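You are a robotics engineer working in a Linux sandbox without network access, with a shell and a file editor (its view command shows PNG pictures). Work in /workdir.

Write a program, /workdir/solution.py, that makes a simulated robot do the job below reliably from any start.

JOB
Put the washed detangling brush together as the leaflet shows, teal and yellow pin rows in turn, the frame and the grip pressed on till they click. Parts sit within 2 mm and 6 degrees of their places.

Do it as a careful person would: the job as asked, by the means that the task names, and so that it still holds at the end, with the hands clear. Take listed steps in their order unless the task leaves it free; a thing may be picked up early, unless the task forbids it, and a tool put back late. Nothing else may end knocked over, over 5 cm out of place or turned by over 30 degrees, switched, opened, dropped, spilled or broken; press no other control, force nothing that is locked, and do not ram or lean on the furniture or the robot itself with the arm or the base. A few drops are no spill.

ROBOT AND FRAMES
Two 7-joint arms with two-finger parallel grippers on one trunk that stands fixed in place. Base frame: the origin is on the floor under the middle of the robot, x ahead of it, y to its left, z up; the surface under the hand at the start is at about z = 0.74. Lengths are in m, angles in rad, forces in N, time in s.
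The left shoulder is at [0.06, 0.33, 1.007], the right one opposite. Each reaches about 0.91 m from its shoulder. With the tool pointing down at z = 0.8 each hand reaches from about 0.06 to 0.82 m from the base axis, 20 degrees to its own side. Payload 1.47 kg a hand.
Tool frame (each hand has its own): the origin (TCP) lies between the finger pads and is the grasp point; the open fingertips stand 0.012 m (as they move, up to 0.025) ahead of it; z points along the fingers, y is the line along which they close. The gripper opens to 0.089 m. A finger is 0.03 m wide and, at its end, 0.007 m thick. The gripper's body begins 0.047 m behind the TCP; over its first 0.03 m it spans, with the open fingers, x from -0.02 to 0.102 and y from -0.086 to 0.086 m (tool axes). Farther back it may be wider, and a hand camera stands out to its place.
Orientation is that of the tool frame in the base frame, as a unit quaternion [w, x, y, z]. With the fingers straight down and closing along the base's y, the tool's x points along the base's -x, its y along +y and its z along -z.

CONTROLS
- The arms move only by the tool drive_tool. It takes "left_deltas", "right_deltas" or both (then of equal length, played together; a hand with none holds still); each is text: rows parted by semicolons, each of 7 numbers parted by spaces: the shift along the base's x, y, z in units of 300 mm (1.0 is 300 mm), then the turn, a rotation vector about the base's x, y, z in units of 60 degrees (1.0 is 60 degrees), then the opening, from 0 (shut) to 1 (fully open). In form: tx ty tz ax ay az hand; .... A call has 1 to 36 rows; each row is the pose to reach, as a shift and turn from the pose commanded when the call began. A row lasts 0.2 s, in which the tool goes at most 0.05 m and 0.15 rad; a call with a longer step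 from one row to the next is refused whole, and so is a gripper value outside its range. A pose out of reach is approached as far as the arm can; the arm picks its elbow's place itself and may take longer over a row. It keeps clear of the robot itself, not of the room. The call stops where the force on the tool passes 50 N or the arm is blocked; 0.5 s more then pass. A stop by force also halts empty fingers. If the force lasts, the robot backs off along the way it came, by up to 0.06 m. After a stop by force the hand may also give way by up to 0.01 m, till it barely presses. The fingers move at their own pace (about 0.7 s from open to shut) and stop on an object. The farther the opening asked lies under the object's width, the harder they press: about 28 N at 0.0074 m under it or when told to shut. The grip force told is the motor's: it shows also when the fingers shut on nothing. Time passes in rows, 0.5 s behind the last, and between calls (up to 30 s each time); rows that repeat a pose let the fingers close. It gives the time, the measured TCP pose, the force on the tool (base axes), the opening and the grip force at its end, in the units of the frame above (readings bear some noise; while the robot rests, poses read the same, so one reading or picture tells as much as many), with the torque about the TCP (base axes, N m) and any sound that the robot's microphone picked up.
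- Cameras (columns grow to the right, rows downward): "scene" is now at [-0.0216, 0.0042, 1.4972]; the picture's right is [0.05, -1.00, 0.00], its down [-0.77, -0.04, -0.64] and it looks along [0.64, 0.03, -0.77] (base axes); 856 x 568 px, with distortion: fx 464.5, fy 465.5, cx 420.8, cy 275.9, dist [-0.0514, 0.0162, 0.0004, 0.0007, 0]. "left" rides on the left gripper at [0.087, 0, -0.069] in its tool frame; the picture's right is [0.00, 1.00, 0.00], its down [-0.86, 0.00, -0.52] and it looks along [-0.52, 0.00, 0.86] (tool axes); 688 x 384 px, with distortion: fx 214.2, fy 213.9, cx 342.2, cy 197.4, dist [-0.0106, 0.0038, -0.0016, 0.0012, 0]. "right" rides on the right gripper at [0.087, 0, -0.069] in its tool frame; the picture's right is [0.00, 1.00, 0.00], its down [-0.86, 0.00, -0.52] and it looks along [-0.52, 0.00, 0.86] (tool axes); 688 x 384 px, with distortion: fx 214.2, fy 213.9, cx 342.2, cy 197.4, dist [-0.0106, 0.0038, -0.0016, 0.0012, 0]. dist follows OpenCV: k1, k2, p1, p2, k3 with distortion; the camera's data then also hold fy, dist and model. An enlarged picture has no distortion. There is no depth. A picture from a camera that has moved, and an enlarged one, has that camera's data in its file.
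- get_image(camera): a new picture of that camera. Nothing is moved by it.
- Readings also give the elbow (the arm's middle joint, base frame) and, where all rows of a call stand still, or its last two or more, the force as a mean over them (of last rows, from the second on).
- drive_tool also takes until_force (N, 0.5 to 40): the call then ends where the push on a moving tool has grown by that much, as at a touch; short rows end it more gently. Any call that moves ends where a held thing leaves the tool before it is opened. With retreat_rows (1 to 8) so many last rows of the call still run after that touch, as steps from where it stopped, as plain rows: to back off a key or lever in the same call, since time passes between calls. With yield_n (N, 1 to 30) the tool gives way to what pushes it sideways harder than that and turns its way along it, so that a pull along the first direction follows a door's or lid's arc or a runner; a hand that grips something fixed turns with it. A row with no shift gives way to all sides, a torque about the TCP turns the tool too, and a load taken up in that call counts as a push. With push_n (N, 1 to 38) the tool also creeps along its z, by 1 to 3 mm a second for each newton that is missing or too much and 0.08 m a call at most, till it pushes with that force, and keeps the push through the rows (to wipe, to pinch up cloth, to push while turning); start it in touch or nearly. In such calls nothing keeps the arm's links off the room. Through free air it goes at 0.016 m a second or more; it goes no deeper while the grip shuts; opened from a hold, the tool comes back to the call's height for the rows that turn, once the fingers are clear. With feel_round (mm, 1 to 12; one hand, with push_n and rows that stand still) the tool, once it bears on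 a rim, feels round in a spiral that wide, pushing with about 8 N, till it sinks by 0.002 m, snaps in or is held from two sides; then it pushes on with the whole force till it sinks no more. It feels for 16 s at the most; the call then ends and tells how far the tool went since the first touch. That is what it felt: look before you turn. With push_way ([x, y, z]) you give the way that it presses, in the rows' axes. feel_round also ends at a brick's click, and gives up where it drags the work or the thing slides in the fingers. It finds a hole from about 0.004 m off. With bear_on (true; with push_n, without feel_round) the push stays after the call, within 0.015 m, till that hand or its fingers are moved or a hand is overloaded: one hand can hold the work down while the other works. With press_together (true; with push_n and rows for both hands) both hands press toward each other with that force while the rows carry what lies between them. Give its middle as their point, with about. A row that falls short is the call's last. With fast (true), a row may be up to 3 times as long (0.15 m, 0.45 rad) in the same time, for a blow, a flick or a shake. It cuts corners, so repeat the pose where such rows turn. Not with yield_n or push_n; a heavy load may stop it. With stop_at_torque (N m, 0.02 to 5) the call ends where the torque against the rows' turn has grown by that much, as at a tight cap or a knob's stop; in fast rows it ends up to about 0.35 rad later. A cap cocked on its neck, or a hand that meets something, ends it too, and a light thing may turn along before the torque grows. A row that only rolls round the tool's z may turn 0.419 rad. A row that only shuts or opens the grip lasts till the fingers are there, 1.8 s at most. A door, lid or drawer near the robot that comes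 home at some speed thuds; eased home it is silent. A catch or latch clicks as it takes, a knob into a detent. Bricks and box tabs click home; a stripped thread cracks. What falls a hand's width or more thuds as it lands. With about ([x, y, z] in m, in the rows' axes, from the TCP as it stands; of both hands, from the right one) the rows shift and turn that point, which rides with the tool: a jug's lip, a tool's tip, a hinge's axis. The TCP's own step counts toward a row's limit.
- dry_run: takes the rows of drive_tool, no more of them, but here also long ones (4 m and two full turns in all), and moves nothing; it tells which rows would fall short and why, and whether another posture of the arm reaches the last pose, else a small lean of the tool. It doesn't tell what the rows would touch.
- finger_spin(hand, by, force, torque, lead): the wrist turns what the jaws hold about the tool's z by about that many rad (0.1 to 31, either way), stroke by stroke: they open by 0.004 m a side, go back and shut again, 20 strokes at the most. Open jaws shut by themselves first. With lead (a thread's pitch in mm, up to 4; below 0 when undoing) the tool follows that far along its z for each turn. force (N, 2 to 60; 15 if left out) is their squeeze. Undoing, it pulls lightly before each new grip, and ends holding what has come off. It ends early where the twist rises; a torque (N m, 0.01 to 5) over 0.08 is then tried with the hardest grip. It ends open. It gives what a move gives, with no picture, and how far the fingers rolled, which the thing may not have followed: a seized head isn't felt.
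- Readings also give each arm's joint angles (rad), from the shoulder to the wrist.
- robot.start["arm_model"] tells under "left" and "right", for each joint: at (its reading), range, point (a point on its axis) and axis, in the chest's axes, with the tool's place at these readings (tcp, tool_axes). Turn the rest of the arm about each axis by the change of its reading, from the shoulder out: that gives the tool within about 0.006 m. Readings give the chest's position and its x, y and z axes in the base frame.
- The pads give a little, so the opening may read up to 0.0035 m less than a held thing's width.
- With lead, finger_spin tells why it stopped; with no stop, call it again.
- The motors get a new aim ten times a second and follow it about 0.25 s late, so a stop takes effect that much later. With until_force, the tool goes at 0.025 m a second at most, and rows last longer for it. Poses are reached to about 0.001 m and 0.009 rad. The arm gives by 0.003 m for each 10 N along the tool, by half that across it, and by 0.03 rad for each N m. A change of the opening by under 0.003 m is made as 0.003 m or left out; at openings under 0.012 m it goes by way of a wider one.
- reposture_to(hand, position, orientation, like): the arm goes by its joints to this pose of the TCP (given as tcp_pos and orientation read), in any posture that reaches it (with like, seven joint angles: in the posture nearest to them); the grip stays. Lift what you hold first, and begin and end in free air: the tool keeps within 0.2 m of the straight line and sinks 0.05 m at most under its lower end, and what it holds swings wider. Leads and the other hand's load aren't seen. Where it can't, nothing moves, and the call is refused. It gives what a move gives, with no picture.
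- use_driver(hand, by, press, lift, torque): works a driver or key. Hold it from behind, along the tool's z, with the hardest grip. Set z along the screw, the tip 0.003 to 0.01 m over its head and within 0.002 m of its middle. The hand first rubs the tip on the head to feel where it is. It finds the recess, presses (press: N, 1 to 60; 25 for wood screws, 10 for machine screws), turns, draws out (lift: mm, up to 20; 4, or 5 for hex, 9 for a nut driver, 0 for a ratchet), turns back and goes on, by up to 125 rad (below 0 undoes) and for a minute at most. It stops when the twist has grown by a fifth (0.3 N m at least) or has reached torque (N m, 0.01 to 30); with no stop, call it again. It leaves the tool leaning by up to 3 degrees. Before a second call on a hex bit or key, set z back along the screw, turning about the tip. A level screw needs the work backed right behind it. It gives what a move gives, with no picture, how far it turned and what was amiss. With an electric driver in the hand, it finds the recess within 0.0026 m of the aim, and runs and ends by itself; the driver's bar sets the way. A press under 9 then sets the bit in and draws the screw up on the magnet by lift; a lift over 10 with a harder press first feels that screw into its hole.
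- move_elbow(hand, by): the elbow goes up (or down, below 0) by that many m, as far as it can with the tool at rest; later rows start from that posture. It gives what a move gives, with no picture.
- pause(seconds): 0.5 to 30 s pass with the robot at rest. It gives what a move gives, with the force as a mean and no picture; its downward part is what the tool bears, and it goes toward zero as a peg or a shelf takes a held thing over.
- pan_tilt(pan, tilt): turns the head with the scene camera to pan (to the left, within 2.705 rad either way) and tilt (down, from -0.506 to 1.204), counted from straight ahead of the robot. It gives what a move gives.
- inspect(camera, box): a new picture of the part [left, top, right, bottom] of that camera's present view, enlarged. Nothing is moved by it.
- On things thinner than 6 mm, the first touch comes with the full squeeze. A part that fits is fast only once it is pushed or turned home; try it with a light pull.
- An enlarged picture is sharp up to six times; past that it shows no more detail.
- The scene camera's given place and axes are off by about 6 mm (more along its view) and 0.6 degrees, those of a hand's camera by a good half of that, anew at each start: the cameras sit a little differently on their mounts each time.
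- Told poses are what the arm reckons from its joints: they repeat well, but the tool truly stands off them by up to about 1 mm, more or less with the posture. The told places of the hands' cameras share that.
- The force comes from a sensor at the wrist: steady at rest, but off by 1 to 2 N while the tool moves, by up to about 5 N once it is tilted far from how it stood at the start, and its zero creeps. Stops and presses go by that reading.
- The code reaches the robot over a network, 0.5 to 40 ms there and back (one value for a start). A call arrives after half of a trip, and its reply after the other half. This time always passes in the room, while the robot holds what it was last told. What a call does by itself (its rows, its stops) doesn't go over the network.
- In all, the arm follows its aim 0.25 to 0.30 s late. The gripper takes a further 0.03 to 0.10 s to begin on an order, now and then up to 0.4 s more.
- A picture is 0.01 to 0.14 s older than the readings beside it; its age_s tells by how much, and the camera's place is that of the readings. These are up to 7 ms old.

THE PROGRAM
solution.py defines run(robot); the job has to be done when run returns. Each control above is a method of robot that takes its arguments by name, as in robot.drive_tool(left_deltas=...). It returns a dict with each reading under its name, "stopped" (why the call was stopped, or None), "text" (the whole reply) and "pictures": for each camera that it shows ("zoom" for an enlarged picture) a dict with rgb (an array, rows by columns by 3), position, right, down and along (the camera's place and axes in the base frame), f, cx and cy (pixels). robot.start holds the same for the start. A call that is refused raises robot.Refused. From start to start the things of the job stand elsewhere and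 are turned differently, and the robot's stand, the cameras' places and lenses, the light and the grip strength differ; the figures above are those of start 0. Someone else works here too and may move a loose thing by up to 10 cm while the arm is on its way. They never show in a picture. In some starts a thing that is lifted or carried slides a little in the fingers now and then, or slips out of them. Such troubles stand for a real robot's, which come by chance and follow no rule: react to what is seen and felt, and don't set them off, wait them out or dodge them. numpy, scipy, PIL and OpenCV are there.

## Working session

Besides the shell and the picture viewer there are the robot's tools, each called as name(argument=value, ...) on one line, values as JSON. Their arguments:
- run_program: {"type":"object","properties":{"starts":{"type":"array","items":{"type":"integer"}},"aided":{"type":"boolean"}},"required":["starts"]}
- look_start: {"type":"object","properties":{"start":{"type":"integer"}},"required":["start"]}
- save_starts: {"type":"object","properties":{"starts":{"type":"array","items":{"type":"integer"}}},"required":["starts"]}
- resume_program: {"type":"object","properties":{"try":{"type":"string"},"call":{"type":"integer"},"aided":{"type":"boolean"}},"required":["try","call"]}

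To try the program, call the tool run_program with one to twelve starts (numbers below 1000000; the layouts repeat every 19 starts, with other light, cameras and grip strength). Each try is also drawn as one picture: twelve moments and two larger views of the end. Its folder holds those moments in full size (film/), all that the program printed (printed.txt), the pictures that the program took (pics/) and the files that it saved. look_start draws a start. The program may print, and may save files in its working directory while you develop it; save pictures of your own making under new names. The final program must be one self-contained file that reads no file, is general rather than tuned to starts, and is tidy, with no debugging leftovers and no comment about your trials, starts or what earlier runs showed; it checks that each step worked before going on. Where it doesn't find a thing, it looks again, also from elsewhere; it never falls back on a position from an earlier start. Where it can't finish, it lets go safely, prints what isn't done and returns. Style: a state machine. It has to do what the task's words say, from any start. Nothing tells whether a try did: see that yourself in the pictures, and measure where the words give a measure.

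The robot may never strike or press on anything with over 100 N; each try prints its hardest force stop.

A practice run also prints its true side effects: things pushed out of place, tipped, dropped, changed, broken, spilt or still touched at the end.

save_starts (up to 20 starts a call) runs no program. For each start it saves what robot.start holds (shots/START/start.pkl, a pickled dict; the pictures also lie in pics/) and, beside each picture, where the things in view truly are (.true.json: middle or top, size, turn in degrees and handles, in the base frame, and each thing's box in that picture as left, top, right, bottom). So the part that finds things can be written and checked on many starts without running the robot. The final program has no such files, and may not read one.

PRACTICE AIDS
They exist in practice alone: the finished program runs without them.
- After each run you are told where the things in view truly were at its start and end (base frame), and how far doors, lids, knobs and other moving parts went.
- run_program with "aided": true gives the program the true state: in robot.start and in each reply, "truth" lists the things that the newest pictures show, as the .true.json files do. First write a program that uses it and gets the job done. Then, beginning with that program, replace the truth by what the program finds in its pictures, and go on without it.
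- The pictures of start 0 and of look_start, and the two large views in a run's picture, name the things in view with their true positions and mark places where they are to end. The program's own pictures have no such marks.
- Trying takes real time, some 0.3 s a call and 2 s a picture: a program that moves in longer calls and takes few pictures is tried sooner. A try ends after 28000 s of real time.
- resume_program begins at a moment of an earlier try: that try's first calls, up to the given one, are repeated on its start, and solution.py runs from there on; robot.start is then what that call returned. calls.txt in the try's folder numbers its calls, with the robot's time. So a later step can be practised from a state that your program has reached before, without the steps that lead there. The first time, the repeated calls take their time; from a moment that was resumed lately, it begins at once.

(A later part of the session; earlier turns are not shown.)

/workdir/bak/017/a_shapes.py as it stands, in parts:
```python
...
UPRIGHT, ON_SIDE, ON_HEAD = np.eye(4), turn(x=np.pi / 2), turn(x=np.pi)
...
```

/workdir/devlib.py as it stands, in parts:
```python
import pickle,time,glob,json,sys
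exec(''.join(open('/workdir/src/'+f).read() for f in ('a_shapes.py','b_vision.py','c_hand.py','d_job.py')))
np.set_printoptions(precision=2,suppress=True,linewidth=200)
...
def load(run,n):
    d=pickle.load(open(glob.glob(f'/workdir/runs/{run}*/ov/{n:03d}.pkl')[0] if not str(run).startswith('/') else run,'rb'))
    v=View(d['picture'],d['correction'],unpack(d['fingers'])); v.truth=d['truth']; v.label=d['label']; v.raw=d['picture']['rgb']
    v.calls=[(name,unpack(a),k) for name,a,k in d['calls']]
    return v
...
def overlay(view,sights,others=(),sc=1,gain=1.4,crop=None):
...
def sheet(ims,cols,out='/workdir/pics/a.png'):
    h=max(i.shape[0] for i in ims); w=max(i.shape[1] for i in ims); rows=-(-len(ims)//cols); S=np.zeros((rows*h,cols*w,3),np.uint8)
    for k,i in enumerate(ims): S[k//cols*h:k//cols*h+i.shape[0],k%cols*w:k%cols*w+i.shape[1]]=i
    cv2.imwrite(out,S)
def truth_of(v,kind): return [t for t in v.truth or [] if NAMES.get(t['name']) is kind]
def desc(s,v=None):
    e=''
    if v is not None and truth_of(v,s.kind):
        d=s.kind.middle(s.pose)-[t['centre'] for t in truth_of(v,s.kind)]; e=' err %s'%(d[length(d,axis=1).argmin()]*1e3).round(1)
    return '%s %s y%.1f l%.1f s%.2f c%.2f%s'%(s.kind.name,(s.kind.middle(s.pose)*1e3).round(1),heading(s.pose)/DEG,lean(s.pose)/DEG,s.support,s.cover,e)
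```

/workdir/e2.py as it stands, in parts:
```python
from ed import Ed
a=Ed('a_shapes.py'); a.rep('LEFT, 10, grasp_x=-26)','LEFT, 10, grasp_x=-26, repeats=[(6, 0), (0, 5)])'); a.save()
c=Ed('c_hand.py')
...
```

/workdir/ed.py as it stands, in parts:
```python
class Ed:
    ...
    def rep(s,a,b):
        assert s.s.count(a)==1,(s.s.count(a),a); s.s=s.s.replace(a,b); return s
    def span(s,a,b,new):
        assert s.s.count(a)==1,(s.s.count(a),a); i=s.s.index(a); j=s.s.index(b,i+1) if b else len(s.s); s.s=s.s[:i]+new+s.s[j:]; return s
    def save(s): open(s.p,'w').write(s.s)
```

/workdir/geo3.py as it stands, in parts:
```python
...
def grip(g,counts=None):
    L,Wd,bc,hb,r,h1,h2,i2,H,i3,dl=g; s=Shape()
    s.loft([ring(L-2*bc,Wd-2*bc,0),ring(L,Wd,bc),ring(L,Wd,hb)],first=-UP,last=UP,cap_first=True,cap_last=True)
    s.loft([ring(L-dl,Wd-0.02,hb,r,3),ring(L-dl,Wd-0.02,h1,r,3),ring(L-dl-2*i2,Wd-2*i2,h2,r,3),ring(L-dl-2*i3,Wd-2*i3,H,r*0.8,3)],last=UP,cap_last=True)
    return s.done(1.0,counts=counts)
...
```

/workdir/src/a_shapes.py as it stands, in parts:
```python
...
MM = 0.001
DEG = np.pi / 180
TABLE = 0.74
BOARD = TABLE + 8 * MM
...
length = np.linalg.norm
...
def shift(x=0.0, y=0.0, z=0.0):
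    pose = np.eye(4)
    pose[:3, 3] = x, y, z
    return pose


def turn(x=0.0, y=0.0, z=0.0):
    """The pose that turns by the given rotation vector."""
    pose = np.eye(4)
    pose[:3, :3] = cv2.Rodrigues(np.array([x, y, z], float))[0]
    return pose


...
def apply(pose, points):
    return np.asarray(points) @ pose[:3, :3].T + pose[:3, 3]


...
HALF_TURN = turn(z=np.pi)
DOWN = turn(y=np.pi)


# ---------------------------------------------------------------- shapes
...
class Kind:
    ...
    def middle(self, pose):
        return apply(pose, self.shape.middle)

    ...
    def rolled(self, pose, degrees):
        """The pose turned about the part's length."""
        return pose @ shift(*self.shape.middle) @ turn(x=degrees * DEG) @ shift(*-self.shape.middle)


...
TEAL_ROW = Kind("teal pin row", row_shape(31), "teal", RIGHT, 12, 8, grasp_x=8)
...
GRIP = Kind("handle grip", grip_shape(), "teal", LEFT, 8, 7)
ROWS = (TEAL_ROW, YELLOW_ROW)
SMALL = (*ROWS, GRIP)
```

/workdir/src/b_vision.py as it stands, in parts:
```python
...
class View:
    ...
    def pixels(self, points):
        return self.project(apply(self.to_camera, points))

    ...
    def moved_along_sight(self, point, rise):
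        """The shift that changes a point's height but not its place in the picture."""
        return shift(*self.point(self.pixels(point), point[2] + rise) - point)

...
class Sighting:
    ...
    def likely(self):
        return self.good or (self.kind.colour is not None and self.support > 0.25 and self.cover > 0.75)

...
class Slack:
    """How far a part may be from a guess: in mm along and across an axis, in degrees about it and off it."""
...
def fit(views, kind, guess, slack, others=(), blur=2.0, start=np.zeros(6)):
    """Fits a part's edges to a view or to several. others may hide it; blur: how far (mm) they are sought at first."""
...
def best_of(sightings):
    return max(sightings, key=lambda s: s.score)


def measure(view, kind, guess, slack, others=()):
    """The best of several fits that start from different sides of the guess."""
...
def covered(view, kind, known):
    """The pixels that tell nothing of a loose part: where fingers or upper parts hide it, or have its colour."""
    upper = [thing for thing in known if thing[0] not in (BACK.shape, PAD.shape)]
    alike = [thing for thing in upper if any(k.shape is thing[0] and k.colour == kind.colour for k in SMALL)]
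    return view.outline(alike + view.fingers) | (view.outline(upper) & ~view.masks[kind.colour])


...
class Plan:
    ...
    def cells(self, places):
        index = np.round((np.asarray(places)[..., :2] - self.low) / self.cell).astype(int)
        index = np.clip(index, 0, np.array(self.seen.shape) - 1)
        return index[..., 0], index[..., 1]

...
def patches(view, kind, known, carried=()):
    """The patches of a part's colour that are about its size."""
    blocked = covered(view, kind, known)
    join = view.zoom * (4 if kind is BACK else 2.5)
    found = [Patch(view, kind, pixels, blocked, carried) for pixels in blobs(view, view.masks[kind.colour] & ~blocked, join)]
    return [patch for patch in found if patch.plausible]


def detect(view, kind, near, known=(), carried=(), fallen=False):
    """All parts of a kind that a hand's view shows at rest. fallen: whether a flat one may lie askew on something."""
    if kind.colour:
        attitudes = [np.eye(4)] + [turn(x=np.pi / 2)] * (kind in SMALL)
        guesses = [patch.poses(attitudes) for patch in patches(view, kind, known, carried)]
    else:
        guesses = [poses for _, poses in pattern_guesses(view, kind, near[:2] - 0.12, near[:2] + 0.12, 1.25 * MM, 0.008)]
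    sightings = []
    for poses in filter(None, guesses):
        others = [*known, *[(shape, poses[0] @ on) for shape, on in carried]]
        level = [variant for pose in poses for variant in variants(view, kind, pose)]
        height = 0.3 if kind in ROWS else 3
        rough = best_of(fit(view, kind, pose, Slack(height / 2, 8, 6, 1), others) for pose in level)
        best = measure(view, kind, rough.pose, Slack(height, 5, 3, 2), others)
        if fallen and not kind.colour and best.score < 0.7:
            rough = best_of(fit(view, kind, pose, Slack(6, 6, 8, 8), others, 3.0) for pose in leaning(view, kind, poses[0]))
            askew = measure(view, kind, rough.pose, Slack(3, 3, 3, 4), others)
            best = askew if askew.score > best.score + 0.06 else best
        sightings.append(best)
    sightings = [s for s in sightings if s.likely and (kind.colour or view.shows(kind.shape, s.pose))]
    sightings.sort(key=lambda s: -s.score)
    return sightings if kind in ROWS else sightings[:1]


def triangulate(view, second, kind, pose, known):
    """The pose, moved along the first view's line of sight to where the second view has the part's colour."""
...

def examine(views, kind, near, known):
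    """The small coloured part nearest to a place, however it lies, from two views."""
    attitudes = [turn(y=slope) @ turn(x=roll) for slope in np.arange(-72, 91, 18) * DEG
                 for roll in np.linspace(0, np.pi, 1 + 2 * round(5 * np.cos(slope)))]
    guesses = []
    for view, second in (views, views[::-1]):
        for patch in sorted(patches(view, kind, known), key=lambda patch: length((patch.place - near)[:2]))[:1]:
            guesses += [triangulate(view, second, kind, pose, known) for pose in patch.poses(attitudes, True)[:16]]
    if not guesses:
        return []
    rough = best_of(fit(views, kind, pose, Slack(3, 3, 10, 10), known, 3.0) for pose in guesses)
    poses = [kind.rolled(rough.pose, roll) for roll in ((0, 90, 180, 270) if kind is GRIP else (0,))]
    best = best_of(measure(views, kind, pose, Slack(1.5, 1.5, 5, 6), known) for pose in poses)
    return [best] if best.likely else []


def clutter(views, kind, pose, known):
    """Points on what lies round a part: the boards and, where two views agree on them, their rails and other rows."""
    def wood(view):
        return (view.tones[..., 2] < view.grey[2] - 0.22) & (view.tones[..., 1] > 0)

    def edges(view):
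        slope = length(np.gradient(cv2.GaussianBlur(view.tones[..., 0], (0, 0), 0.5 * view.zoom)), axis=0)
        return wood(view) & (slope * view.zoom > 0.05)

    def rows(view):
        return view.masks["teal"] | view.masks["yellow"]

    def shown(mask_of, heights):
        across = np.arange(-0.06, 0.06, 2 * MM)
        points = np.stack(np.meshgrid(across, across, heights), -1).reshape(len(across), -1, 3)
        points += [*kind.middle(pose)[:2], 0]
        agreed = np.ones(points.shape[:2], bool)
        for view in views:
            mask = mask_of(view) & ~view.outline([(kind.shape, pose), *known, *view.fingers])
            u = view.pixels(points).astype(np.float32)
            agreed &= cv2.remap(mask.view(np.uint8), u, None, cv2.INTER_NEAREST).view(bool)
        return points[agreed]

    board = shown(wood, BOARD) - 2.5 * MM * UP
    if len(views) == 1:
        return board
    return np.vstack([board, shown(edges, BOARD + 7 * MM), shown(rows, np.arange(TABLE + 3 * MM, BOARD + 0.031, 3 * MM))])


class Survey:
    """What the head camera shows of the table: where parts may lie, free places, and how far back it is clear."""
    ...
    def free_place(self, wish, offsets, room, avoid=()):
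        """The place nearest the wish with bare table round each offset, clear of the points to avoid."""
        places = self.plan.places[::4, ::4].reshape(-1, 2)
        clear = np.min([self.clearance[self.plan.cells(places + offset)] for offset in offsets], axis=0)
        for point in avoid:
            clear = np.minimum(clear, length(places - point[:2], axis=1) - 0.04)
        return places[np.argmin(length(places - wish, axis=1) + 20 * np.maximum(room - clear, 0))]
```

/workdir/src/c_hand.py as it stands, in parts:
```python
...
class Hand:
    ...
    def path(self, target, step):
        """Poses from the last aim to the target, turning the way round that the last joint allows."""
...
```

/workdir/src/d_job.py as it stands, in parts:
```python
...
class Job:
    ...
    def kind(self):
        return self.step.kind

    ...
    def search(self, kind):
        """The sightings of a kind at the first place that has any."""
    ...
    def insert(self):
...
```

```bash
cd /workdir && cat > t21.py <<'E'
from devlib import *
import os
seen={}
for d in sorted(glob.glob('runs/0[12]*_start*'),reverse=True):
    s=int(d.split('start')[1])%19
    if s in seen or not os.path.exists(d+'/ov/001.pkl'): continue
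    p=pickle.load(open(d+'/ov/001.pkl','rb'))
    if p['picture']['position'][2]<1.3: continue
    seen[s]=d
for s in sorted(seen):
    v=load('/workdir/'+seen[s]+'/ov/001.pkl',1); S=Survey(v)
    col=S.clearance[:,S.plan.cells([0.4,0.0])[1]]; edge=S.LOW[0]+np.argmax(col>0.02)*S.CELL-0.02
    B=[(t['centre'][:2],t['yaw']) for t in v.truth if t['name']=='parts board']; b=[(t['centre'][:2],t['yaw']) for t in v.truth if t['name']=='brush back']
    print(s,'edge %.3f'%edge,sorted(B,key=lambda b:b[0][1]),b,[S.free_place(w,[(0,y) for y in (-0.04,0.05,0.15)],r).round(3).tolist() for w,r in (((0.38,0),0.07),((0.45,0),0.07),((0.45,0),0.055))])
E
python3 t21.py
```

```text
0 edge 0.186 [] [([0.582, 0.053], -141.0)] [[0.374, 0.0], [0.39, -0.016], [0.406, -0.008]]
1 edge 0.202 [([0.579, -0.209], -93.0), ([0.576, 0.406], -89.0)] [([0.595, 0.171], 164.0)] [[0.382, 0.0], [0.382, 0.0], [0.398, 0.008]]
2 edge 0.188 [([0.59, -0.147], -100.0), ([0.584, 0.434], -92.0)] [([0.558, 0.183], -159.0)] [[0.382, 0.0], [0.382, 0.0], [0.398, 0.008]]
3 edge 0.172 [([0.662, -0.206], -88.0), ([0.641, 0.345], -88.0)] [([0.646, 0.066], -62.0)] [[0.382, 0.0], [0.446, 0.0], [0.446, 0.0]]
4 edge 0.180 [([0.594, -0.212], -89.0), ([0.574, 0.347], -106.0)] [([0.539, 0.06], -136.0)] [[0.382, 0.0], [0.382, 0.0], [0.398, 0.0]]
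5 edge 0.230 [([0.656, 0.438], -95.0)] [([0.641, 0.156], -74.0)] [[0.382, 0.0], [0.43, 0.0], [0.446, 0.0]]
6 edge 0.240 [] [([0.642, 0.12], -24.0)] [[0.382, 0.0], [0.43, 0.0], [0.446, 0.0]]
7 edge 0.182 [([0.595, -0.2], -94.0), ([0.616, 0.349], -92.0)] [([0.631, 0.075], 51.0)] [[0.374, 0.0], [0.382, 0.024], [0.406, 0.032]]
8 edge 0.196 [([0.589, 0.491], -82.0)] [([0.565, 0.164], -138.0)] [[0.374, 0.0], [0.374, 0.0], [0.382, 0.0]]
9 edge 0.280 [] [([0.622, 0.189], 161.0)] [[0.382, 0.0], [0.446, 0.0], [0.446, 0.0]]
10 edge 0.168 [([0.646, 0.56], -102.0)] [([0.693, 0.233], 107.0)] [[0.382, 0.0], [0.398, 0.0], [0.414, 0.008]]
11 edge 0.188 [] [([0.608, 0.159], -104.0)] [[0.382, 0.0], [0.39, 0.024], [0.398, 0.0]]
13 edge 0.188 [([0.602, 0.527], -94.0)] [([0.562, 0.256], 9.0)] [[0.358, 0.0], [0.358, 0.0], [0.374, 0.0]]
14 edge 0.170 [] [([0.665, 0.067], 29.0)] [[0.382, 0.0], [0.446, 0.0], [0.446, 0.0]]
15 edge 0.236 [([0.646, 0.569], -80.0)] [([0.654, 0.232], 120.0)] [[0.382, 0.0], [0.414, 0.024], [0.422, 0.0]]
16 edge 0.164 [] [([0.669, 0.052], -172.0)] [[0.382, 0.0], [0.446, 0.0], [0.446, 0.0]]
18 edge 0.160 [([0.611, 0.555], -75.0)] [([0.628, 0.206], 179.0)] [[0.382, 0.0], [0.422, 0.0], [0.438, 0.0]]
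```

```bash
cd /workdir && cat t12.py; grep -h " examine .* l" runs/02[67]_*/log.txt | grep -v "err \[3[0-9][0-9]" | python3 -c "
import sys,re,numpy as np
R=[]
for l in sys.stdin:
    m=re.search(r'examine (\w+).*?\[\s*(\S+)\s+(\S+)\s+(\S+)\s*\] y(\S+) l(\S+) s(\S+) c(\S+) err \[\s*(\S+)\s+(\S+)\s+(\S+)\s*\] tilt (\d+)',l)
    if m: R.append((m[1],*map(float,m.groups()[1:])))
print(len(R))
for r in R:
    if abs(r[5]-r[11])>4 or abs(r[10])>1.6: print(r[0][:2],'z %.1f l %.0f true %.0f s%.2f c%.2f err'%(r[3],r[5],r[11],r[6],r[7]),r[8:11])
print('z err mean',np.mean([r[10] for r in R]),np.std([r[10] for r in R]))
"
```

```text
from devlib import *
import re
for run in sys.argv[1:]:
    run,_,sel=run.partition(':')
    L=open('runs/%s/log.txt'%run).read()
    ns=[int(m) for m in re.findall(r'v(\d+) examine',L)] if not sel else list(map(int,sel.split(',')))
    for n in ns:
        v=load(run+'/..'+'/'+run,n) if 0 else load('/workdir/runs/%s/ov/%03d.pkl'%(run,n),n); u=load('/workdir/runs/%s/ov/%03d.pkl'%(run,n-1),n-1)
        name,a,k=[c for c in v.calls if c[0]=='examine'][0]
        t0=time.process_time(); r=examine([u,v],*a); dt=time.process_time()-t0
        T=truth_of(v,a[0]); T=sorted(T,key=lambda t:length((t['centre']-a[1])[:2]))
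        near='' if not T else 'near %.0f tilt %s'%(length((T[0]['centre']-a[1])[:2])*1e3,T[0]['tilt'])
        if r:
            s=r[0]; d=s.kind.middle(s.pose)-[t['centre'] for t in truth_of(v,s.kind)]; i=length(d,axis=1).argmin()
            print(run[-2:],n,s.kind.name[:4],'l%.0f s%.2f c%.2f'%(lean(s.pose)/DEG,s.support,s.cover),'err',(d[i]*1e3).round(1),'tilt',truth_of(v,s.kind)[i]['tilt'],'%.0fs'%dt)
        else: print(run[-2:],n,a[0].name[:4],'none',near,'%.0fs'%dt)
138
te z 741.8 l 86 true 91 s0.48 c0.99 err (0.4, -0.8, -0.2)
te z 742.6 l 86 true 91 s0.49 c0.99 err (-0.3, -0.2, 0.6)
te z 744.1 l 74 true 91 s0.33 c0.92 err (0.9, -0.0, 2.1)
ye z 751.0 l 83 true 90 s0.69 c0.99 err (-0.1, 0.3, 1.0)
ye z 750.7 l 84 true 90 s0.69 c0.98 err (-0.3, 0.7, 0.7)
ye z 742.0 l 86 true 90 s0.52 c1.00 err (0.1, 0.0, -0.0)
ye z 742.5 l 85 true 90 s0.50 c1.00 err (-0.4, -0.2, 0.5)
ye z 742.0 l 84 true 90 s0.55 c1.00 err (-0.0, -0.2, 0.0)
ye z 742.6 l 85 true 90 s0.52 c1.00 err (0.2, 0.1, 0.6)
ye z 742.3 l 85 true 90 s0.51 c1.00 err (-0.4, -0.2, 0.3)
te z 751.9 l 92 true 93 s0.53 c0.96 err (-1.0, 0.3, -2.1)
te z 750.9 l 85 true 91 s0.47 c0.98 err (-0.2, -0.7, 0.9)
ye z 743.0 l 138 true 0 s0.62 c0.80 err (-0.9, 7.5, -17.0)
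ye z 748.6 l 43 true 47 s0.69 c1.00 err (0.6, 0.2, -1.4)
te z 748.2 l 58 true 91 s0.38 c0.84 err (-2.7, 1.2, 6.2)
te z 750.3 l 77 true 91 s0.34 c0.85 err (-3.1, 3.3, 8.3)
te z 746.9 l 58 true 91 s0.36 c0.84 err (-2.3, 0.1, 4.9)
te z 747.3 l 62 true 91 s0.36 c0.84 err (-2.1, 0.1, 5.3)
te z 747.3 l 62 true 91 s0.37 c0.86 err (-2.1, -0.1, 5.3)
te z 750.1 l 78 true 91 s0.34 c0.85 err (-2.6, 3.2, 8.1)
te z 750.2 l 77 true 91 s0.34 c0.85 err (-2.9, 3.1, 8.2)
te z 748.5 l 63 true 91 s0.35 c0.85 err (-2.4, 0.7, 6.5)
te z 747.4 l 67 true 91 s0.35 c0.85 err (-2.1, 0.2, 5.4)
te z 747.8 l 64 true 91 s0.35 c0.86 err (-2.1, 0.1, 5.8)
te z 750.5 l 79 true 91 s0.34 c0.85 err (-2.7, 3.3, 8.5)
te z 740.2 l 90 true 91 s0.35 c1.00 err (-0.4, -1.8, -1.8)
te z 739.1 l 91 true 91 s0.37 c1.00 err (0.6, -1.8, -2.9)
ye z 752.1 l 93 true 94 s0.75 c1.00 err (-0.5, -2.3, -1.9)
ye z 757.8 l 0 true 0 s0.52 c0.90 err (-1.0, -1.3, -2.2)
ye z 757.4 l 0 true 0 s0.52 c0.91 err (-0.8, -2.2, -2.6)
ye z 741.4 l 84 true 90 s0.61 c1.00 err (-0.5, -2.1, -0.6)
ye z 739.6 l 88 true 90 s0.49 c1.00 err (-0.6, -3.0, -2.4)
te z 740.5 l 82 true 91 s0.50 c0.97 err (0.3, -0.8, -1.5)
te z 740.1 l 89 true 91 s0.63 c1.00 err (-0.2, -1.0, -1.9)
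z err mean 0.17536231884057976 2.5137826337204703
```

```bash
cd /workdir && grep -n "examine" runs/027_start32/log.txt | sed -n 4,16p | cut -c1-140; grep -n "examine" runs/027_start34/log.txt | sed -n 8,14p | cut -c1-140; cat > t22.py <<'E'
from devlib import *
ims=[]
for arg in sys.argv[1:]:
    run,n=arg.split(':'); n=int(n)
    v=load('/workdir/runs/%s/ov/%03d.pkl'%(run,n),n); u=load('/workdir/runs/%s/ov/%03d.pkl'%(run,n-1),n-1)
    name,a,k=[c for c in v.calls if c[0]=='examine'][0]
    r=examine([u,v],*a); print([desc(s,v) for s in r])
    for w in (u,v):
        im=overlay(w,r,a[2]); c=w.pixels(a[0].middle(r[0].pose) if r else a[1]).astype(int); h=int(40*w.zoom)
        im=im[max(0,c[1]-h):c[1]+h,max(0,c[0]-h):c[0]+h]; ims.append(cv2.resize(im,None,fx=420/(2*h),fy=420/(2*h)))
sheet(ims,4 if len(ims)>2 else 2)
E
```

```text
191:      v69 examine teal pin row [492.9 -93.5 762.7] y-2.0 l3.2 s0.42 c0.85 err [-1.1  0.5 -0.3] tilt 0 BAD
203:      v74 examine teal pin row [494.8 -38.1 764.3] y-1.9 l0.2 s0.53 c0.89 err [-0.2 -0.1  1.3] tilt 0
242:      v86 examine teal pin row [304.3 -23.8 748.2] y-16.1 l57.7 s0.38 c0.84 err [-2.7  1.2  6.2] tilt 91 BAD
249:      v91 examine teal pin row [303.9 -21.7 750.3] y-19.7 l77.1 s0.34 c0.85 err [-3.1  3.3  8.3] tilt 91 BAD
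256:      v96 examine teal pin row [304.7 -24.9 746.9] y-20.2 l58.0 s0.36 c0.84 err [-2.3  0.1  4.9] tilt 91 BAD
264:      v100 examine teal pin row [304.9 -24.9 747.3] y-17.1 l61.5 s0.36 c0.84 err [-2.1  0.1  5.3] tilt 91 BAD
273:      v105 examine teal pin row [304.9 -25.1 747.3] y-18.5 l61.5 s0.37 c0.86 err [-2.1 -0.1  5.3] tilt 91 BAD
281:      v109 examine teal pin row [304.4 -21.8 750.1] y-21.2 l78.5 s0.34 c0.85 err [-2.6  3.2  8.1] tilt 91 BAD
288:      v114 examine teal pin row [304.1 -21.9 750.2] y-19.6 l77.1 s0.34 c0.85 err [-2.9  3.1  8.2] tilt 91 BAD
295:      v119 examine teal pin row [304.6 -24.3 748.5] y-17.5 l62.9 s0.35 c0.85 err [-2.4  0.7  6.5] tilt 91 BAD
304:      v124 examine teal pin row [304.9 -24.8 747.4] y-16.2 l66.9 s0.35 c0.85 err [-2.1  0.2  5.4] tilt 91 BAD
313:      v129 examine teal pin row [304.9 -24.9 747.8] y-17.9 l63.7 s0.35 c0.86 err [-2.1  0.1  5.8] tilt 91 BAD
321:      v133 examine teal pin row [304.3 -21.7 750.5] y-21.0 l78.6 s0.34 c0.85 err [-2.7  3.3  8.5] tilt 91 BAD
282:      v98 examine yellow pin row [360.9 -24.7 767.8] y-3.2 l52.9 s0.77 c0.99 err [0.9 0.3 0.8] tilt 55
312:      v107 examine yellow pin row [356.7 -16.3 764.3] y0.2 l73.9 s0.78 c0.96 err [0.7 0.7 0.3] tilt 75
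322:      v111 examine yellow pin row [ 389.8 -167.   744.8] y-178.6 l73.3 s0.80 c1.00 err [ 0.8  0.  -0.2] tilt 76
332:      v115 examine yellow pin row [ 391.3 -166.5  745.4] y-179.9 l72.9 s0.79 c1.00 err [0.3 0.5 0.4] tilt 76
342:      v119 examine yellow pin row [ 390.1 -167.5  744.8] y-179.8 l74.3 s0.80 c1.00 err [ 1.1  0.5 -0.2] tilt 77
376:      v130 examine teal pin row [ 363.8 -143.6  742.3] y-174.6 l89.4 s0.61 c1.00 err [0.8 0.4 0.3] tilt 91
408:      v140 examine yellow pin row [643.1 -16.8 759.9] y171.8 l0.2 s0.66 c0.91 err [ 1.1  0.2 -0.1] tilt 0
```

```bash
cd /workdir && python3 t22.py 027_start32:86 027_start34:111 027_start41:68 027_start41:86
```

```text
['teal pin row [304.3 -23.8 748.2] y-16.1 l57.7 s0.38 c0.84 err [-2.7  1.2  6.2]']
['yellow pin row [ 389.8 -167.   744.8] y-178.6 l73.3 s0.80 c1.00 err [ 0.8  0.  -0.2]']
['teal pin row [ 399.3 -168.8  740.5] y179.7 l82.3 s0.50 c0.97 err [ 0.3 -0.8 -1.5]']
['teal pin row [727.7 346.4 751.5] y61.9 l89.5 s0.54 c0.90 err [342.7 336.4 -15.5]']
```

View /workdir/pics/a.png

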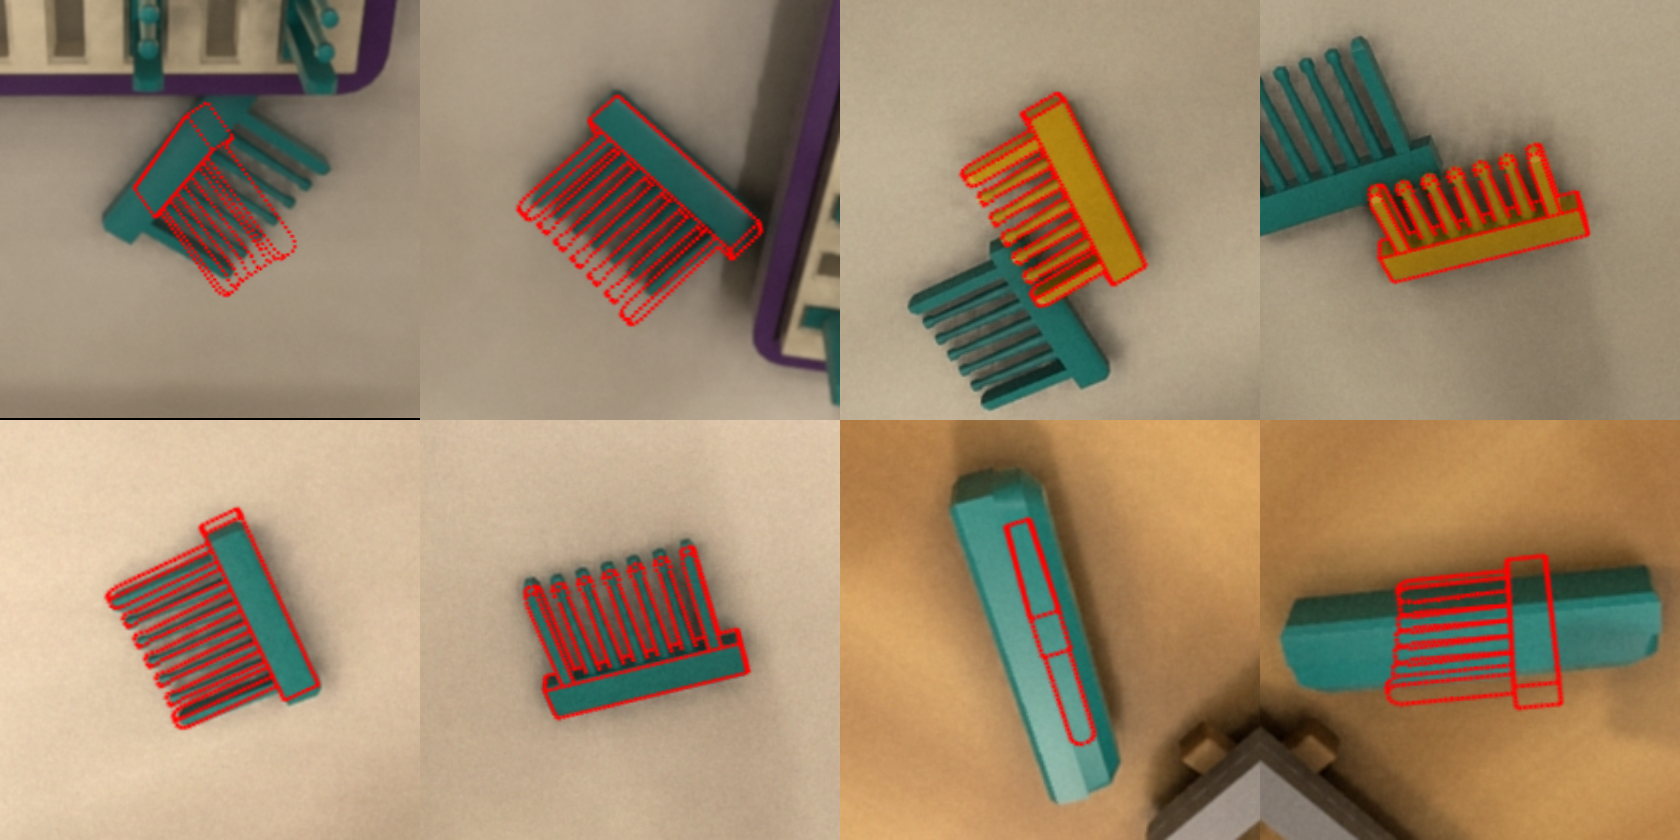

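```bash
cd /workdir && mkdir -p bak/027 && cp src/* bak/027/ && python3 - <<'E'
from ed import Ed
e=Ed('b_vision.py')
e.span('def examine(views','def clutter(','''def examine(views, kind, near, known):
    """The small coloured part nearest to a place, however it lies, from two views. Lying flat is preferred."""
    attitudes = [turn(y=slope) @ turn(x=roll) for slope in np.arange(-72, 91, 18) * DEG
                 for roll in np.linspace(0, np.pi, 1 + 2 * round(5 * np.cos(slope)))]
    guesses, lying = [], []
    for view, second in (views, views[::-1]):
        for patch in sorted(patches(view, kind, known), key=lambda patch: length((patch.place - near)[:2]))[:1]:
            guesses += [triangulate(view, second, kind, pose, known) for pose in patch.poses(attitudes, True)[:16]]
            lying += [view.moved_along_sight(kind.middle(pose), rise) @ pose
                      for pose in patch.poses([ON_SIDE]) for rise in (0, TABLE - BOARD)]
    if not guesses:
        return []
    rough = best_of(fit(views, kind, pose, Slack(3, 3, 10, 10), known, 3.0) for pose in guesses)
    poses = [kind.rolled(rough.pose, roll) for roll in ((0, 90, 180, 270) if kind is GRIP else (0,))]
    best = best_of(measure(views, kind, pose, Slack(1.5, 1.5, 5, 6), known) for pose in poses)
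    for pose in lying * (kind in ROWS):
        flat = measure(views, kind, pose, Slack(0.5, 3, 5, 0.5), known)
        flat.support += 0.04
        best = best_of([best, flat])
    best.pose = shift(z=max(0.0, TABLE - apply(best.pose, kind.shape.vertices)[:, 2].min())) @ best.pose
    return [best] if best.likely and not is_grip(best, known) else []


def is_grip(sighting, known):
    """Whether what was taken for a teal row fits the grip better."""
    middle = sighting.kind.middle(sighting.pose)
    return sighting.kind is TEAL_ROW and any(
        grip.score > sighting.score and length(GRIP.middle(grip.pose) - middle) < 0.03
        for view in sighting.views for grip in detect(view, GRIP, middle, known))


''')
e.rep("[np.eye(4)] + [turn(x=np.pi / 2)] * (kind in SMALL)","[np.eye(4)] + [ON_SIDE] * (kind in SMALL)")
e.save()
Ed('a_shapes.py').rep("DOWN = turn(y=np.pi)\n","DOWN = turn(y=np.pi)\nON_SIDE = turn(x=np.pi / 2)\n").save()
E
cat ed.py; grep -n "def clutter" src/b_vision.py
(python3 t12.py 027_start32:86,91,96,109,69,74 027_start34:98,107,111,130 > /tmp/a.txt &  python3 t12.py 027_start41:34,53,64,68,76,86,90,94 > /tmp/b.txt; wait); cat /tmp/a.txt /tmp/b.txt
```

```text
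class Ed:
    def __init__(s,name): s.p='/workdir/src/'+name; s.s=open(s.p).read()
    def rep(s,a,b):
        assert s.s.count(a)==1,(s.s.count(a),a); s.s=s.s.replace(a,b); return s
    def span(s,a,b,new):
        assert s.s.count(a)==1,(s.s.count(a),a); i=s.s.index(a); j=s.s.index(b,i+1) if b else len(s.s); s.s=s.s[:i]+new+s.s[j:]; return s
    def save(s): open(s.p,'w').write(s.s)
503:def clutter(views, kind, pose, known):
32 86 teal l58 s0.38 c0.84 err [-2.7  1.2 20.9] tilt 91 13s
32 91 teal l77 s0.34 c0.85 err [-3.1  3.3 17. ] tilt 91 13s
32 96 teal l58 s0.36 c0.84 err [-2.3  0.1 20. ] tilt 91 14s
32 109 teal l79 s0.34 c0.85 err [-2.6  3.2 16.4] tilt 91 14s
32 69 teal l3 s0.42 c0.85 err [-1.1  0.5 -0.3] tilt 0 10s
32 74 teal l0 s0.53 c0.89 err [-0.2 -0.1  1.3] tilt 0 10s
34 98 yell l53 s0.77 c0.99 err [0.9 0.3 0.8] tilt 55 13s
34 107 yell l74 s0.78 c0.96 err [0.7 0.7 0.3] tilt 75 13s
34 111 yell l73 s0.80 c1.00 err [0.8 0.  0.9] tilt 76 11s
34 130 teal l90 s0.65 c1.00 err [0.8 0.4 0.6] tilt 91 12s
41 34 teal l100 s0.72 c0.98 err [ 0.3 -0.9  0.4] tilt 100 12s
41 53 teal l4 s0.43 c0.85 err [ 0.5  0.4 -0.4] tilt 0 9s
41 64 teal l90 s0.58 c1.00 err [-0.1 -0.   0.7] tilt 91 12s
41 68 teal l90 s0.69 c0.94 err [0.8 1.9 1.7] tilt 91 12s
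41 76 teal l90 s0.66 c1.00 err [-0.1 -0.9  0.7] tilt 91 13s
41 86 teal none near 483 tilt 0 11s
41 90 teal none near 483 tilt 0 11s
41 94 teal none near 483 tilt 0 11s
```

```bash
cd /workdir && cat > /tmp/t.py <<'E'
import sys; sys.path.insert(0,'/workdir')
from devlib import *
run,n='027_start32',86
v=load('/workdir/runs/%s/ov/%03d.pkl'%(run,n),n); u=load('/workdir/runs/%s/ov/%03d.pkl'%(run,n-1),n-1)
name,a,k=[c for c in v.calls if c[0]=='examine'][0]; kind,near,known=a
print([t for t in truth_of(v,kind) if t['centre'][0]<0.33])
ims=[]
for view in (u,v):
    P=sorted(patches(view,kind,known),key=lambda p:length((p.place-near)[:2]))
    print([(p.place,p.mask.sum()) for p in P])
    for pose in P[0].poses([ON_SIDE]):
        pose=view.moved_along_sight(kind.middle(pose),TABLE-BOARD)@pose
        s=measure([u,v],kind,pose,Slack(0.5,3,5,0.5),known); print(desc(s,v))
for view in (u,v):
    im=overlay(view,[s],known); m=view.masks['teal']&~covered(view,kind,known); im2=im.copy(); im2[m]=255; ims+=[im,im2]
sheet([cv2.resize(i,None,fx=.8,fy=.8) for i in ims],2)
E
python3 /tmp/t.py
```

```text
[{'name': 'long pin row', 'centre': [0.307, -0.025, 0.742], 'size': [0.005, 0.042, 0.031], 'yaw': 56.0, 'tilt': 91, 'foot_top_z': [0.74, 0.745]}, {'name': 'long pin row', 'centre': [0.204, 0.011, 0.742], 'size': [0.005, 0.042, 0.031], 'yaw': -87.0, 'tilt': 91, 'foot_top_z': [0.74, 0.745]}]
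[(array([ 0.32, -0.02,  0.76]), np.int64(7124)), (array([ 0.36, -0.01,  0.76]), np.int64(283))]
teal pin row [306.1 -25.8 741.4] y-34.3 l90.2 s0.27 c1.00 err [-0.9 -0.8 -0.6]
[(array([ 0.31, -0.01,  0.76]), np.int64(5798)), (array([ 0.38, -0.02,  0.76]), np.int64(34)), (array([0.23, 0.02, 0.76]), np.int64(1935))]
teal pin row [306.1 -25.8 741.4] y-34.4 l90.2 s0.27 c1.00 err [-0.9 -0.8 -0.6]
```

View /workdir/pics/a.png

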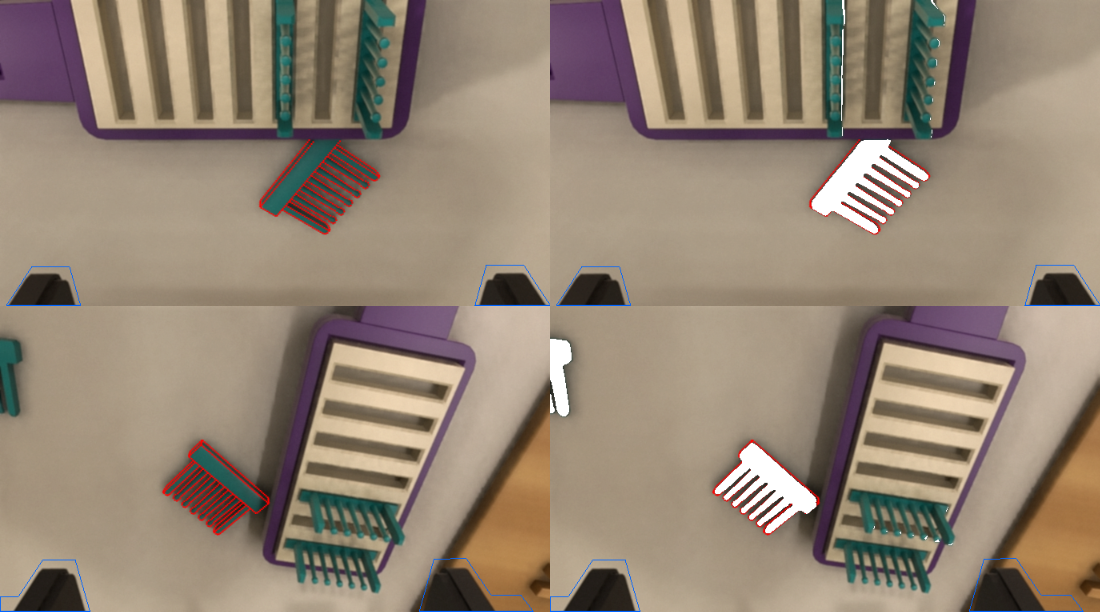

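```bash
cd /workdir && python3 - <<'E'
from ed import Ed
e=Ed('b_vision.py')
e.span('    rough = best_of(fit(views, kind, pose, Slack(3, 3, 10, 10)','def is_grip(','''
    def sunk(sighting):
        return max(0.0, TABLE - apply(sighting.pose, kind.shape.vertices)[:, 2].min())

    def rating(sighting):
        flat = abs(sighting.pose[2, 1]) > 0.999
        return (sighting.score + 0.04 * flat) * sighting.cover - max(0.0, sunk(sighting) - 3 * MM) / 0.03

    rough = max((fit(views, kind, pose, Slack(3, 3, 10, 10), known, 3.0) for pose in guesses), key=rating)
    found = [measure(views, kind, kind.rolled(rough.pose, roll), Slack(1.5, 1.5, 5, 6), known)
             for roll in ((0, 90, 180, 270) if kind is GRIP else (0,))]
    found += [measure(views, kind, pose, Slack(0.8, 3, 5, 0.5), known) for pose in lying if kind in ROWS]
    best = max(found, key=rating)
    best.pose = shift(z=sunk(best)) @ best.pose
    return [best] if best.likely and not is_grip(best, known) else []


''')
e.rep("(self.kind.colour is not None and self.support > 0.25 and self.cover > 0.75)","(self.kind.colour is not None and self.support > 0.2 and self.cover > max(0.75, 1.15 - self.support))")
e.save()
E
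sed -i 's/self.support > 0.2 and self.cover > max(0.75, 1.15 - self.support))/self.support > 0.25 and self.cover > 0.75)/' src/b_vision.py
(python3 t12.py 027_start32 > /tmp/a.txt &  python3 t12.py 027_start34 026_start37 > /tmp/b.txt; wait); cat /tmp/a.txt /tmp/b.txt | awk '{print}' | python3 -c "
import sys,re
n=0
for l in sys.stdin:
    m=re.search(r' l(\d+) s(\S+) c(\S+) err \[\s*(\S+)\s+(\S+)\s+(\S+)\s*\] tilt (\d+)',l); n+=1
    if not m or abs(int(m[1])-int(m[7]))>3 or max(abs(float(m[i])) for i in (4,5,6))>1.6 or float(m[2])<0.35: print(l.strip())
print(n)"
```

```text
32 86 teal l90 s0.27 c1.00 err [-0.9 -0.8  0.5] tilt 91 13s
32 91 teal l90 s0.26 c0.99 err [-0.5 -1.8  0.7] tilt 91 13s
32 96 teal l90 s0.29 c0.98 err [-0.6 -1.6  0.7] tilt 91 13s
32 100 teal l90 s0.30 c0.99 err [-0.4 -1.8  0.5] tilt 91 13s
32 105 teal l90 s0.28 c1.00 err [-0.3 -2.2  0.7] tilt 91 13s
32 109 teal l90 s0.28 c1.00 err [-0.3 -1.8  0.6] tilt 91 13s
32 114 teal l90 s0.26 c0.98 err [-0.2 -1.9  1. ] tilt 91 13s
32 119 teal l91 s0.29 c1.00 err [-0.3 -2.1  0.6] tilt 91 13s
32 124 teal l90 s0.26 c0.99 err [-0.3 -1.9  0.7] tilt 91 13s
32 129 teal l90 s0.29 c1.00 err [-0.3 -2.3  0.7] tilt 91 13s
32 133 teal l90 s0.28 c1.00 err [-0.4 -1.7  0.5] tilt 91 13s
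32 138 teal l90 s0.31 c1.00 err [-0.3 -1.9  0.7] tilt 91 13s
32 142 teal l90 s0.36 c1.00 err [-0.4 -1.7  0.6] tilt 91 12s
32 154 teal l90 s0.50 c1.00 err [ 0.6 -1.7  0.5] tilt 91 13s
32 159 teal l91 s0.37 c1.00 err [ 0.6 -1.7  0.5] tilt 91 12s
32 173 yell l93 s0.75 c1.00 err [-0.5 -2.3 -1.9] tilt 94 14s
32 177 yell l89 s0.55 c1.00 err [-0.2 -2.   0.6] tilt 90 12s
32 187 yell l0 s0.52 c0.90 err [-1.  -1.3 -2.2] tilt 0 11s
32 191 yell l0 s0.52 c0.91 err [-0.8 -2.2 -2.6] tilt 0 12s
32 200 yell l30 s0.30 c0.76 err [-0.8 -2.   0.7] tilt 30 10s
32 204 yell l71 s0.60 c1.00 err [-0.7 -2.2  1.4] tilt 74 11s
32 208 yell l90 s0.59 c1.00 err [-0.6 -2.1  0.6] tilt 90 11s
32 213 yell l90 s0.49 c1.00 err [-0.5 -2.9  0.7] tilt 90 12s
32 224 teal l12 s0.52 c1.00 err [ 0.4 -1.9 -1.3] tilt 12 11s
32 234 teal l88 s0.44 c1.00 err [-0.1 -1.9  1.4] tilt 91 13s
37 66 teal l90 s0.69 c0.97 err [1.5 0.3 2.7] tilt 91 13s
37 107 yell none near 110 tilt 0 0s
37 109 yell none near 115 tilt 0 6s
37 112 yell none near 95 tilt 0 6s
37 124 yell none near 110 tilt 0 5s
37 126 yell none near 95 tilt 0 6s
37 129 yell l156 s0.44 c0.79 err [ 0.6  4.1 -3.4] tilt 0 7s
37 155 yell l43 s0.69 c1.00 err [0.6 0.2 0.8] tilt 47 10s
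74
```

```bash
cd /workdir && grep -h "calib " runs/027_start3[24]/log.txt runs/027_start41/log.txt | cut -c1-170; sed -n 40,73p runs/027_start32/log.txt | cut -c1-130
```

```text
      calib left [-0.   2.1 -2.4] [0.07, -0.08, 0.17] (array([359.3,   2.9, 740. ]), np.float64(90.12)) res 0.25
      calib right [-0.4  2.5  2.6] [0.5, 0.26, 0.15] (array([358.3,   2.5, 740. ]), np.float64(89.74)) res 0.61
      calib left [ 0.5  2.6 -3.5] [-0.01, -0.57, 0.24] (array([382.3,   2.6, 740. ]), np.float64(89.82)) res 0.35
      calib right [ 1.3  1.5 -3. ] [0.22, 0.28, 0.14] (array([381.9,   2. , 740. ]), np.float64(89.24)) res 0.27
      calib left [-1.8  1.9 -4.1] [0.15, 0.12, 0.04] (array([383.5,  -2. , 740. ]), np.float64(90.0)) res 0.59
      calib right [ 1.  -0.2 -3.8] [0.26, -0.0, 0.08] (array([382.5,  -2.5, 740. ]), np.float64(90.04)) res 0.77
      v17 detect brush back [360.6  55.2 749. ] y89.6 l0.9 s0.57 c1.00 err [ 1.6 -1.8  1. ] tilt 0
      v18 measure brush back [360.6  54.8 749.6] y89.8 l0.4 s0.68 c1.00 err [ 1.6 -2.2  1.6] tilt 0
      v19 measure brush back [359.6  58.1 749. ] y90.0 l0.1 s0.64 c1.00 err [0.6 1.1 1. ] tilt 0
      v20 measure brush back [359.2  58.  748.5] y90.1 l0.5 s0.74 c1.00 err [0.2 1.  0.5] tilt 0
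      v21 measure brush back [356.9  56.7 747.8] y89.6 l0.5 s0.85 c1.00 err [-2.1 -0.3 -0.2] tilt 0
      v22 measure brush back [356.8  58.3 748.2] y89.3 l1.0 s0.74 c0.99 err [-2.2  1.3  0.2] tilt 0
      calib right [-0.4  2.5  2.6] [0.5, 0.26, 0.15] (array([358.3,   2.5, 740. ]), np.float64(89.74)) res 0.61
  109 c81 NEXT_STEP [brush back laid out] try 3 right gap 88.8
  109 c81 FIND [pad in the back] try 0 right gap 88.8
      v25 detect slotted pad [482.2 442.9 754. ] y116.6 l0.6 s0.68 c1.00 err [ 1.2 -0.1  1. ] tilt 0
  118 c88 PICK [pad in the back] try 0 left gap 88.3
      grasp left upright w48 room 9.0 pitch 0 held [ 0.   0.  28.4] awk 0.0 way 0 hold 5.5
      v26 detect slotted pad [482.1 442.1 754.6] y116.8 l0.4 s0.91 c1.00 err [ 1.1 -0.9  1.6] tilt 0
      grasp left upright w48 room 9.0 pitch 0 held [ 0.   0.  28.4] awk 0.0 way 0 hold 5.5
      feel left 6N -> False short [-0.5 -0.3 -0.1] gap 66.5
      v27 measure slotted pad [482.1 442.4 754.3] y116.7 l0.4 s0.93 c1.00 err [ 1.1 -0.6  1.3] tilt 0
      feel left 6N -> False short [-0.1 -0.2  0.3] gap 66.5
  136 c96 CARRY [pad in the back] try 0 left gap 48.1
  136 c96 ALIGN [pad in the back] try 0 left gap 48.1
      feel left 7N -> False short [0.4 0.5 0.3] gap 48.1
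      v28 measure slotted pad [358.9   3.2 791.7] y89.8 l0.2 s0.91 c1.00 err [ 0.9 -0.8  0.7] tilt 0
      v28 measure slotted pad [358.9   3.2 791.6] y89.8 l0.1 s0.91 c1.00 err [ 0.9 -0.8  0.6] tilt 0
      v28 measure brush back [359.4  56.4 747.3] y90.0 l0.2 s0.69 c0.86 err [ 0.4 -0.6 -0.7] tilt 0
      feel left 7N -> False short [-0.4  0.6  0.5] gap 48.1
      v29 measure slotted pad [359.1   3.  765.9] y89.8 l0.2 s0.94 c1.00 err [ 1.1 -1.   0.9] tilt 0
      v29 measure slotted pad [359.1   3.  765.9] y89.8 l0.2 s0.94 c1.00 err [ 1.1 -1.   0.9] tilt 0
      v29 measure brush back [359.4  56.5 747.5] y90.0 l0.2 s0.70 c0.93 err [ 0.4 -0.5 -0.5] tilt 0
  146 c103 INSERT [pad in the back] try 0 left gap 48.1
      feel left 8N -> True short [ 0.5 -0.2  3.4] gap 48.1
  154 c107 CHECK [pad in the back] try 0 left gap 59.6
      v30 measure brush back [359.9  56.5 747.7] y90.2 l0.0 s0.67 c1.00 err [ 0.9 -0.5 -0.3] tilt 0
      v30 measure slotted pad [360.3   3.  754.3] y90.2 l0.1 s0.85 c1.00 err [ 1.3 -0.   1.3] tilt 0
  158 c111 PRESS [pad in the back] try 0 left gap 88.8
  158 c111 NEXT_STEP [pad in the back] try 0 left gap 88.8
```

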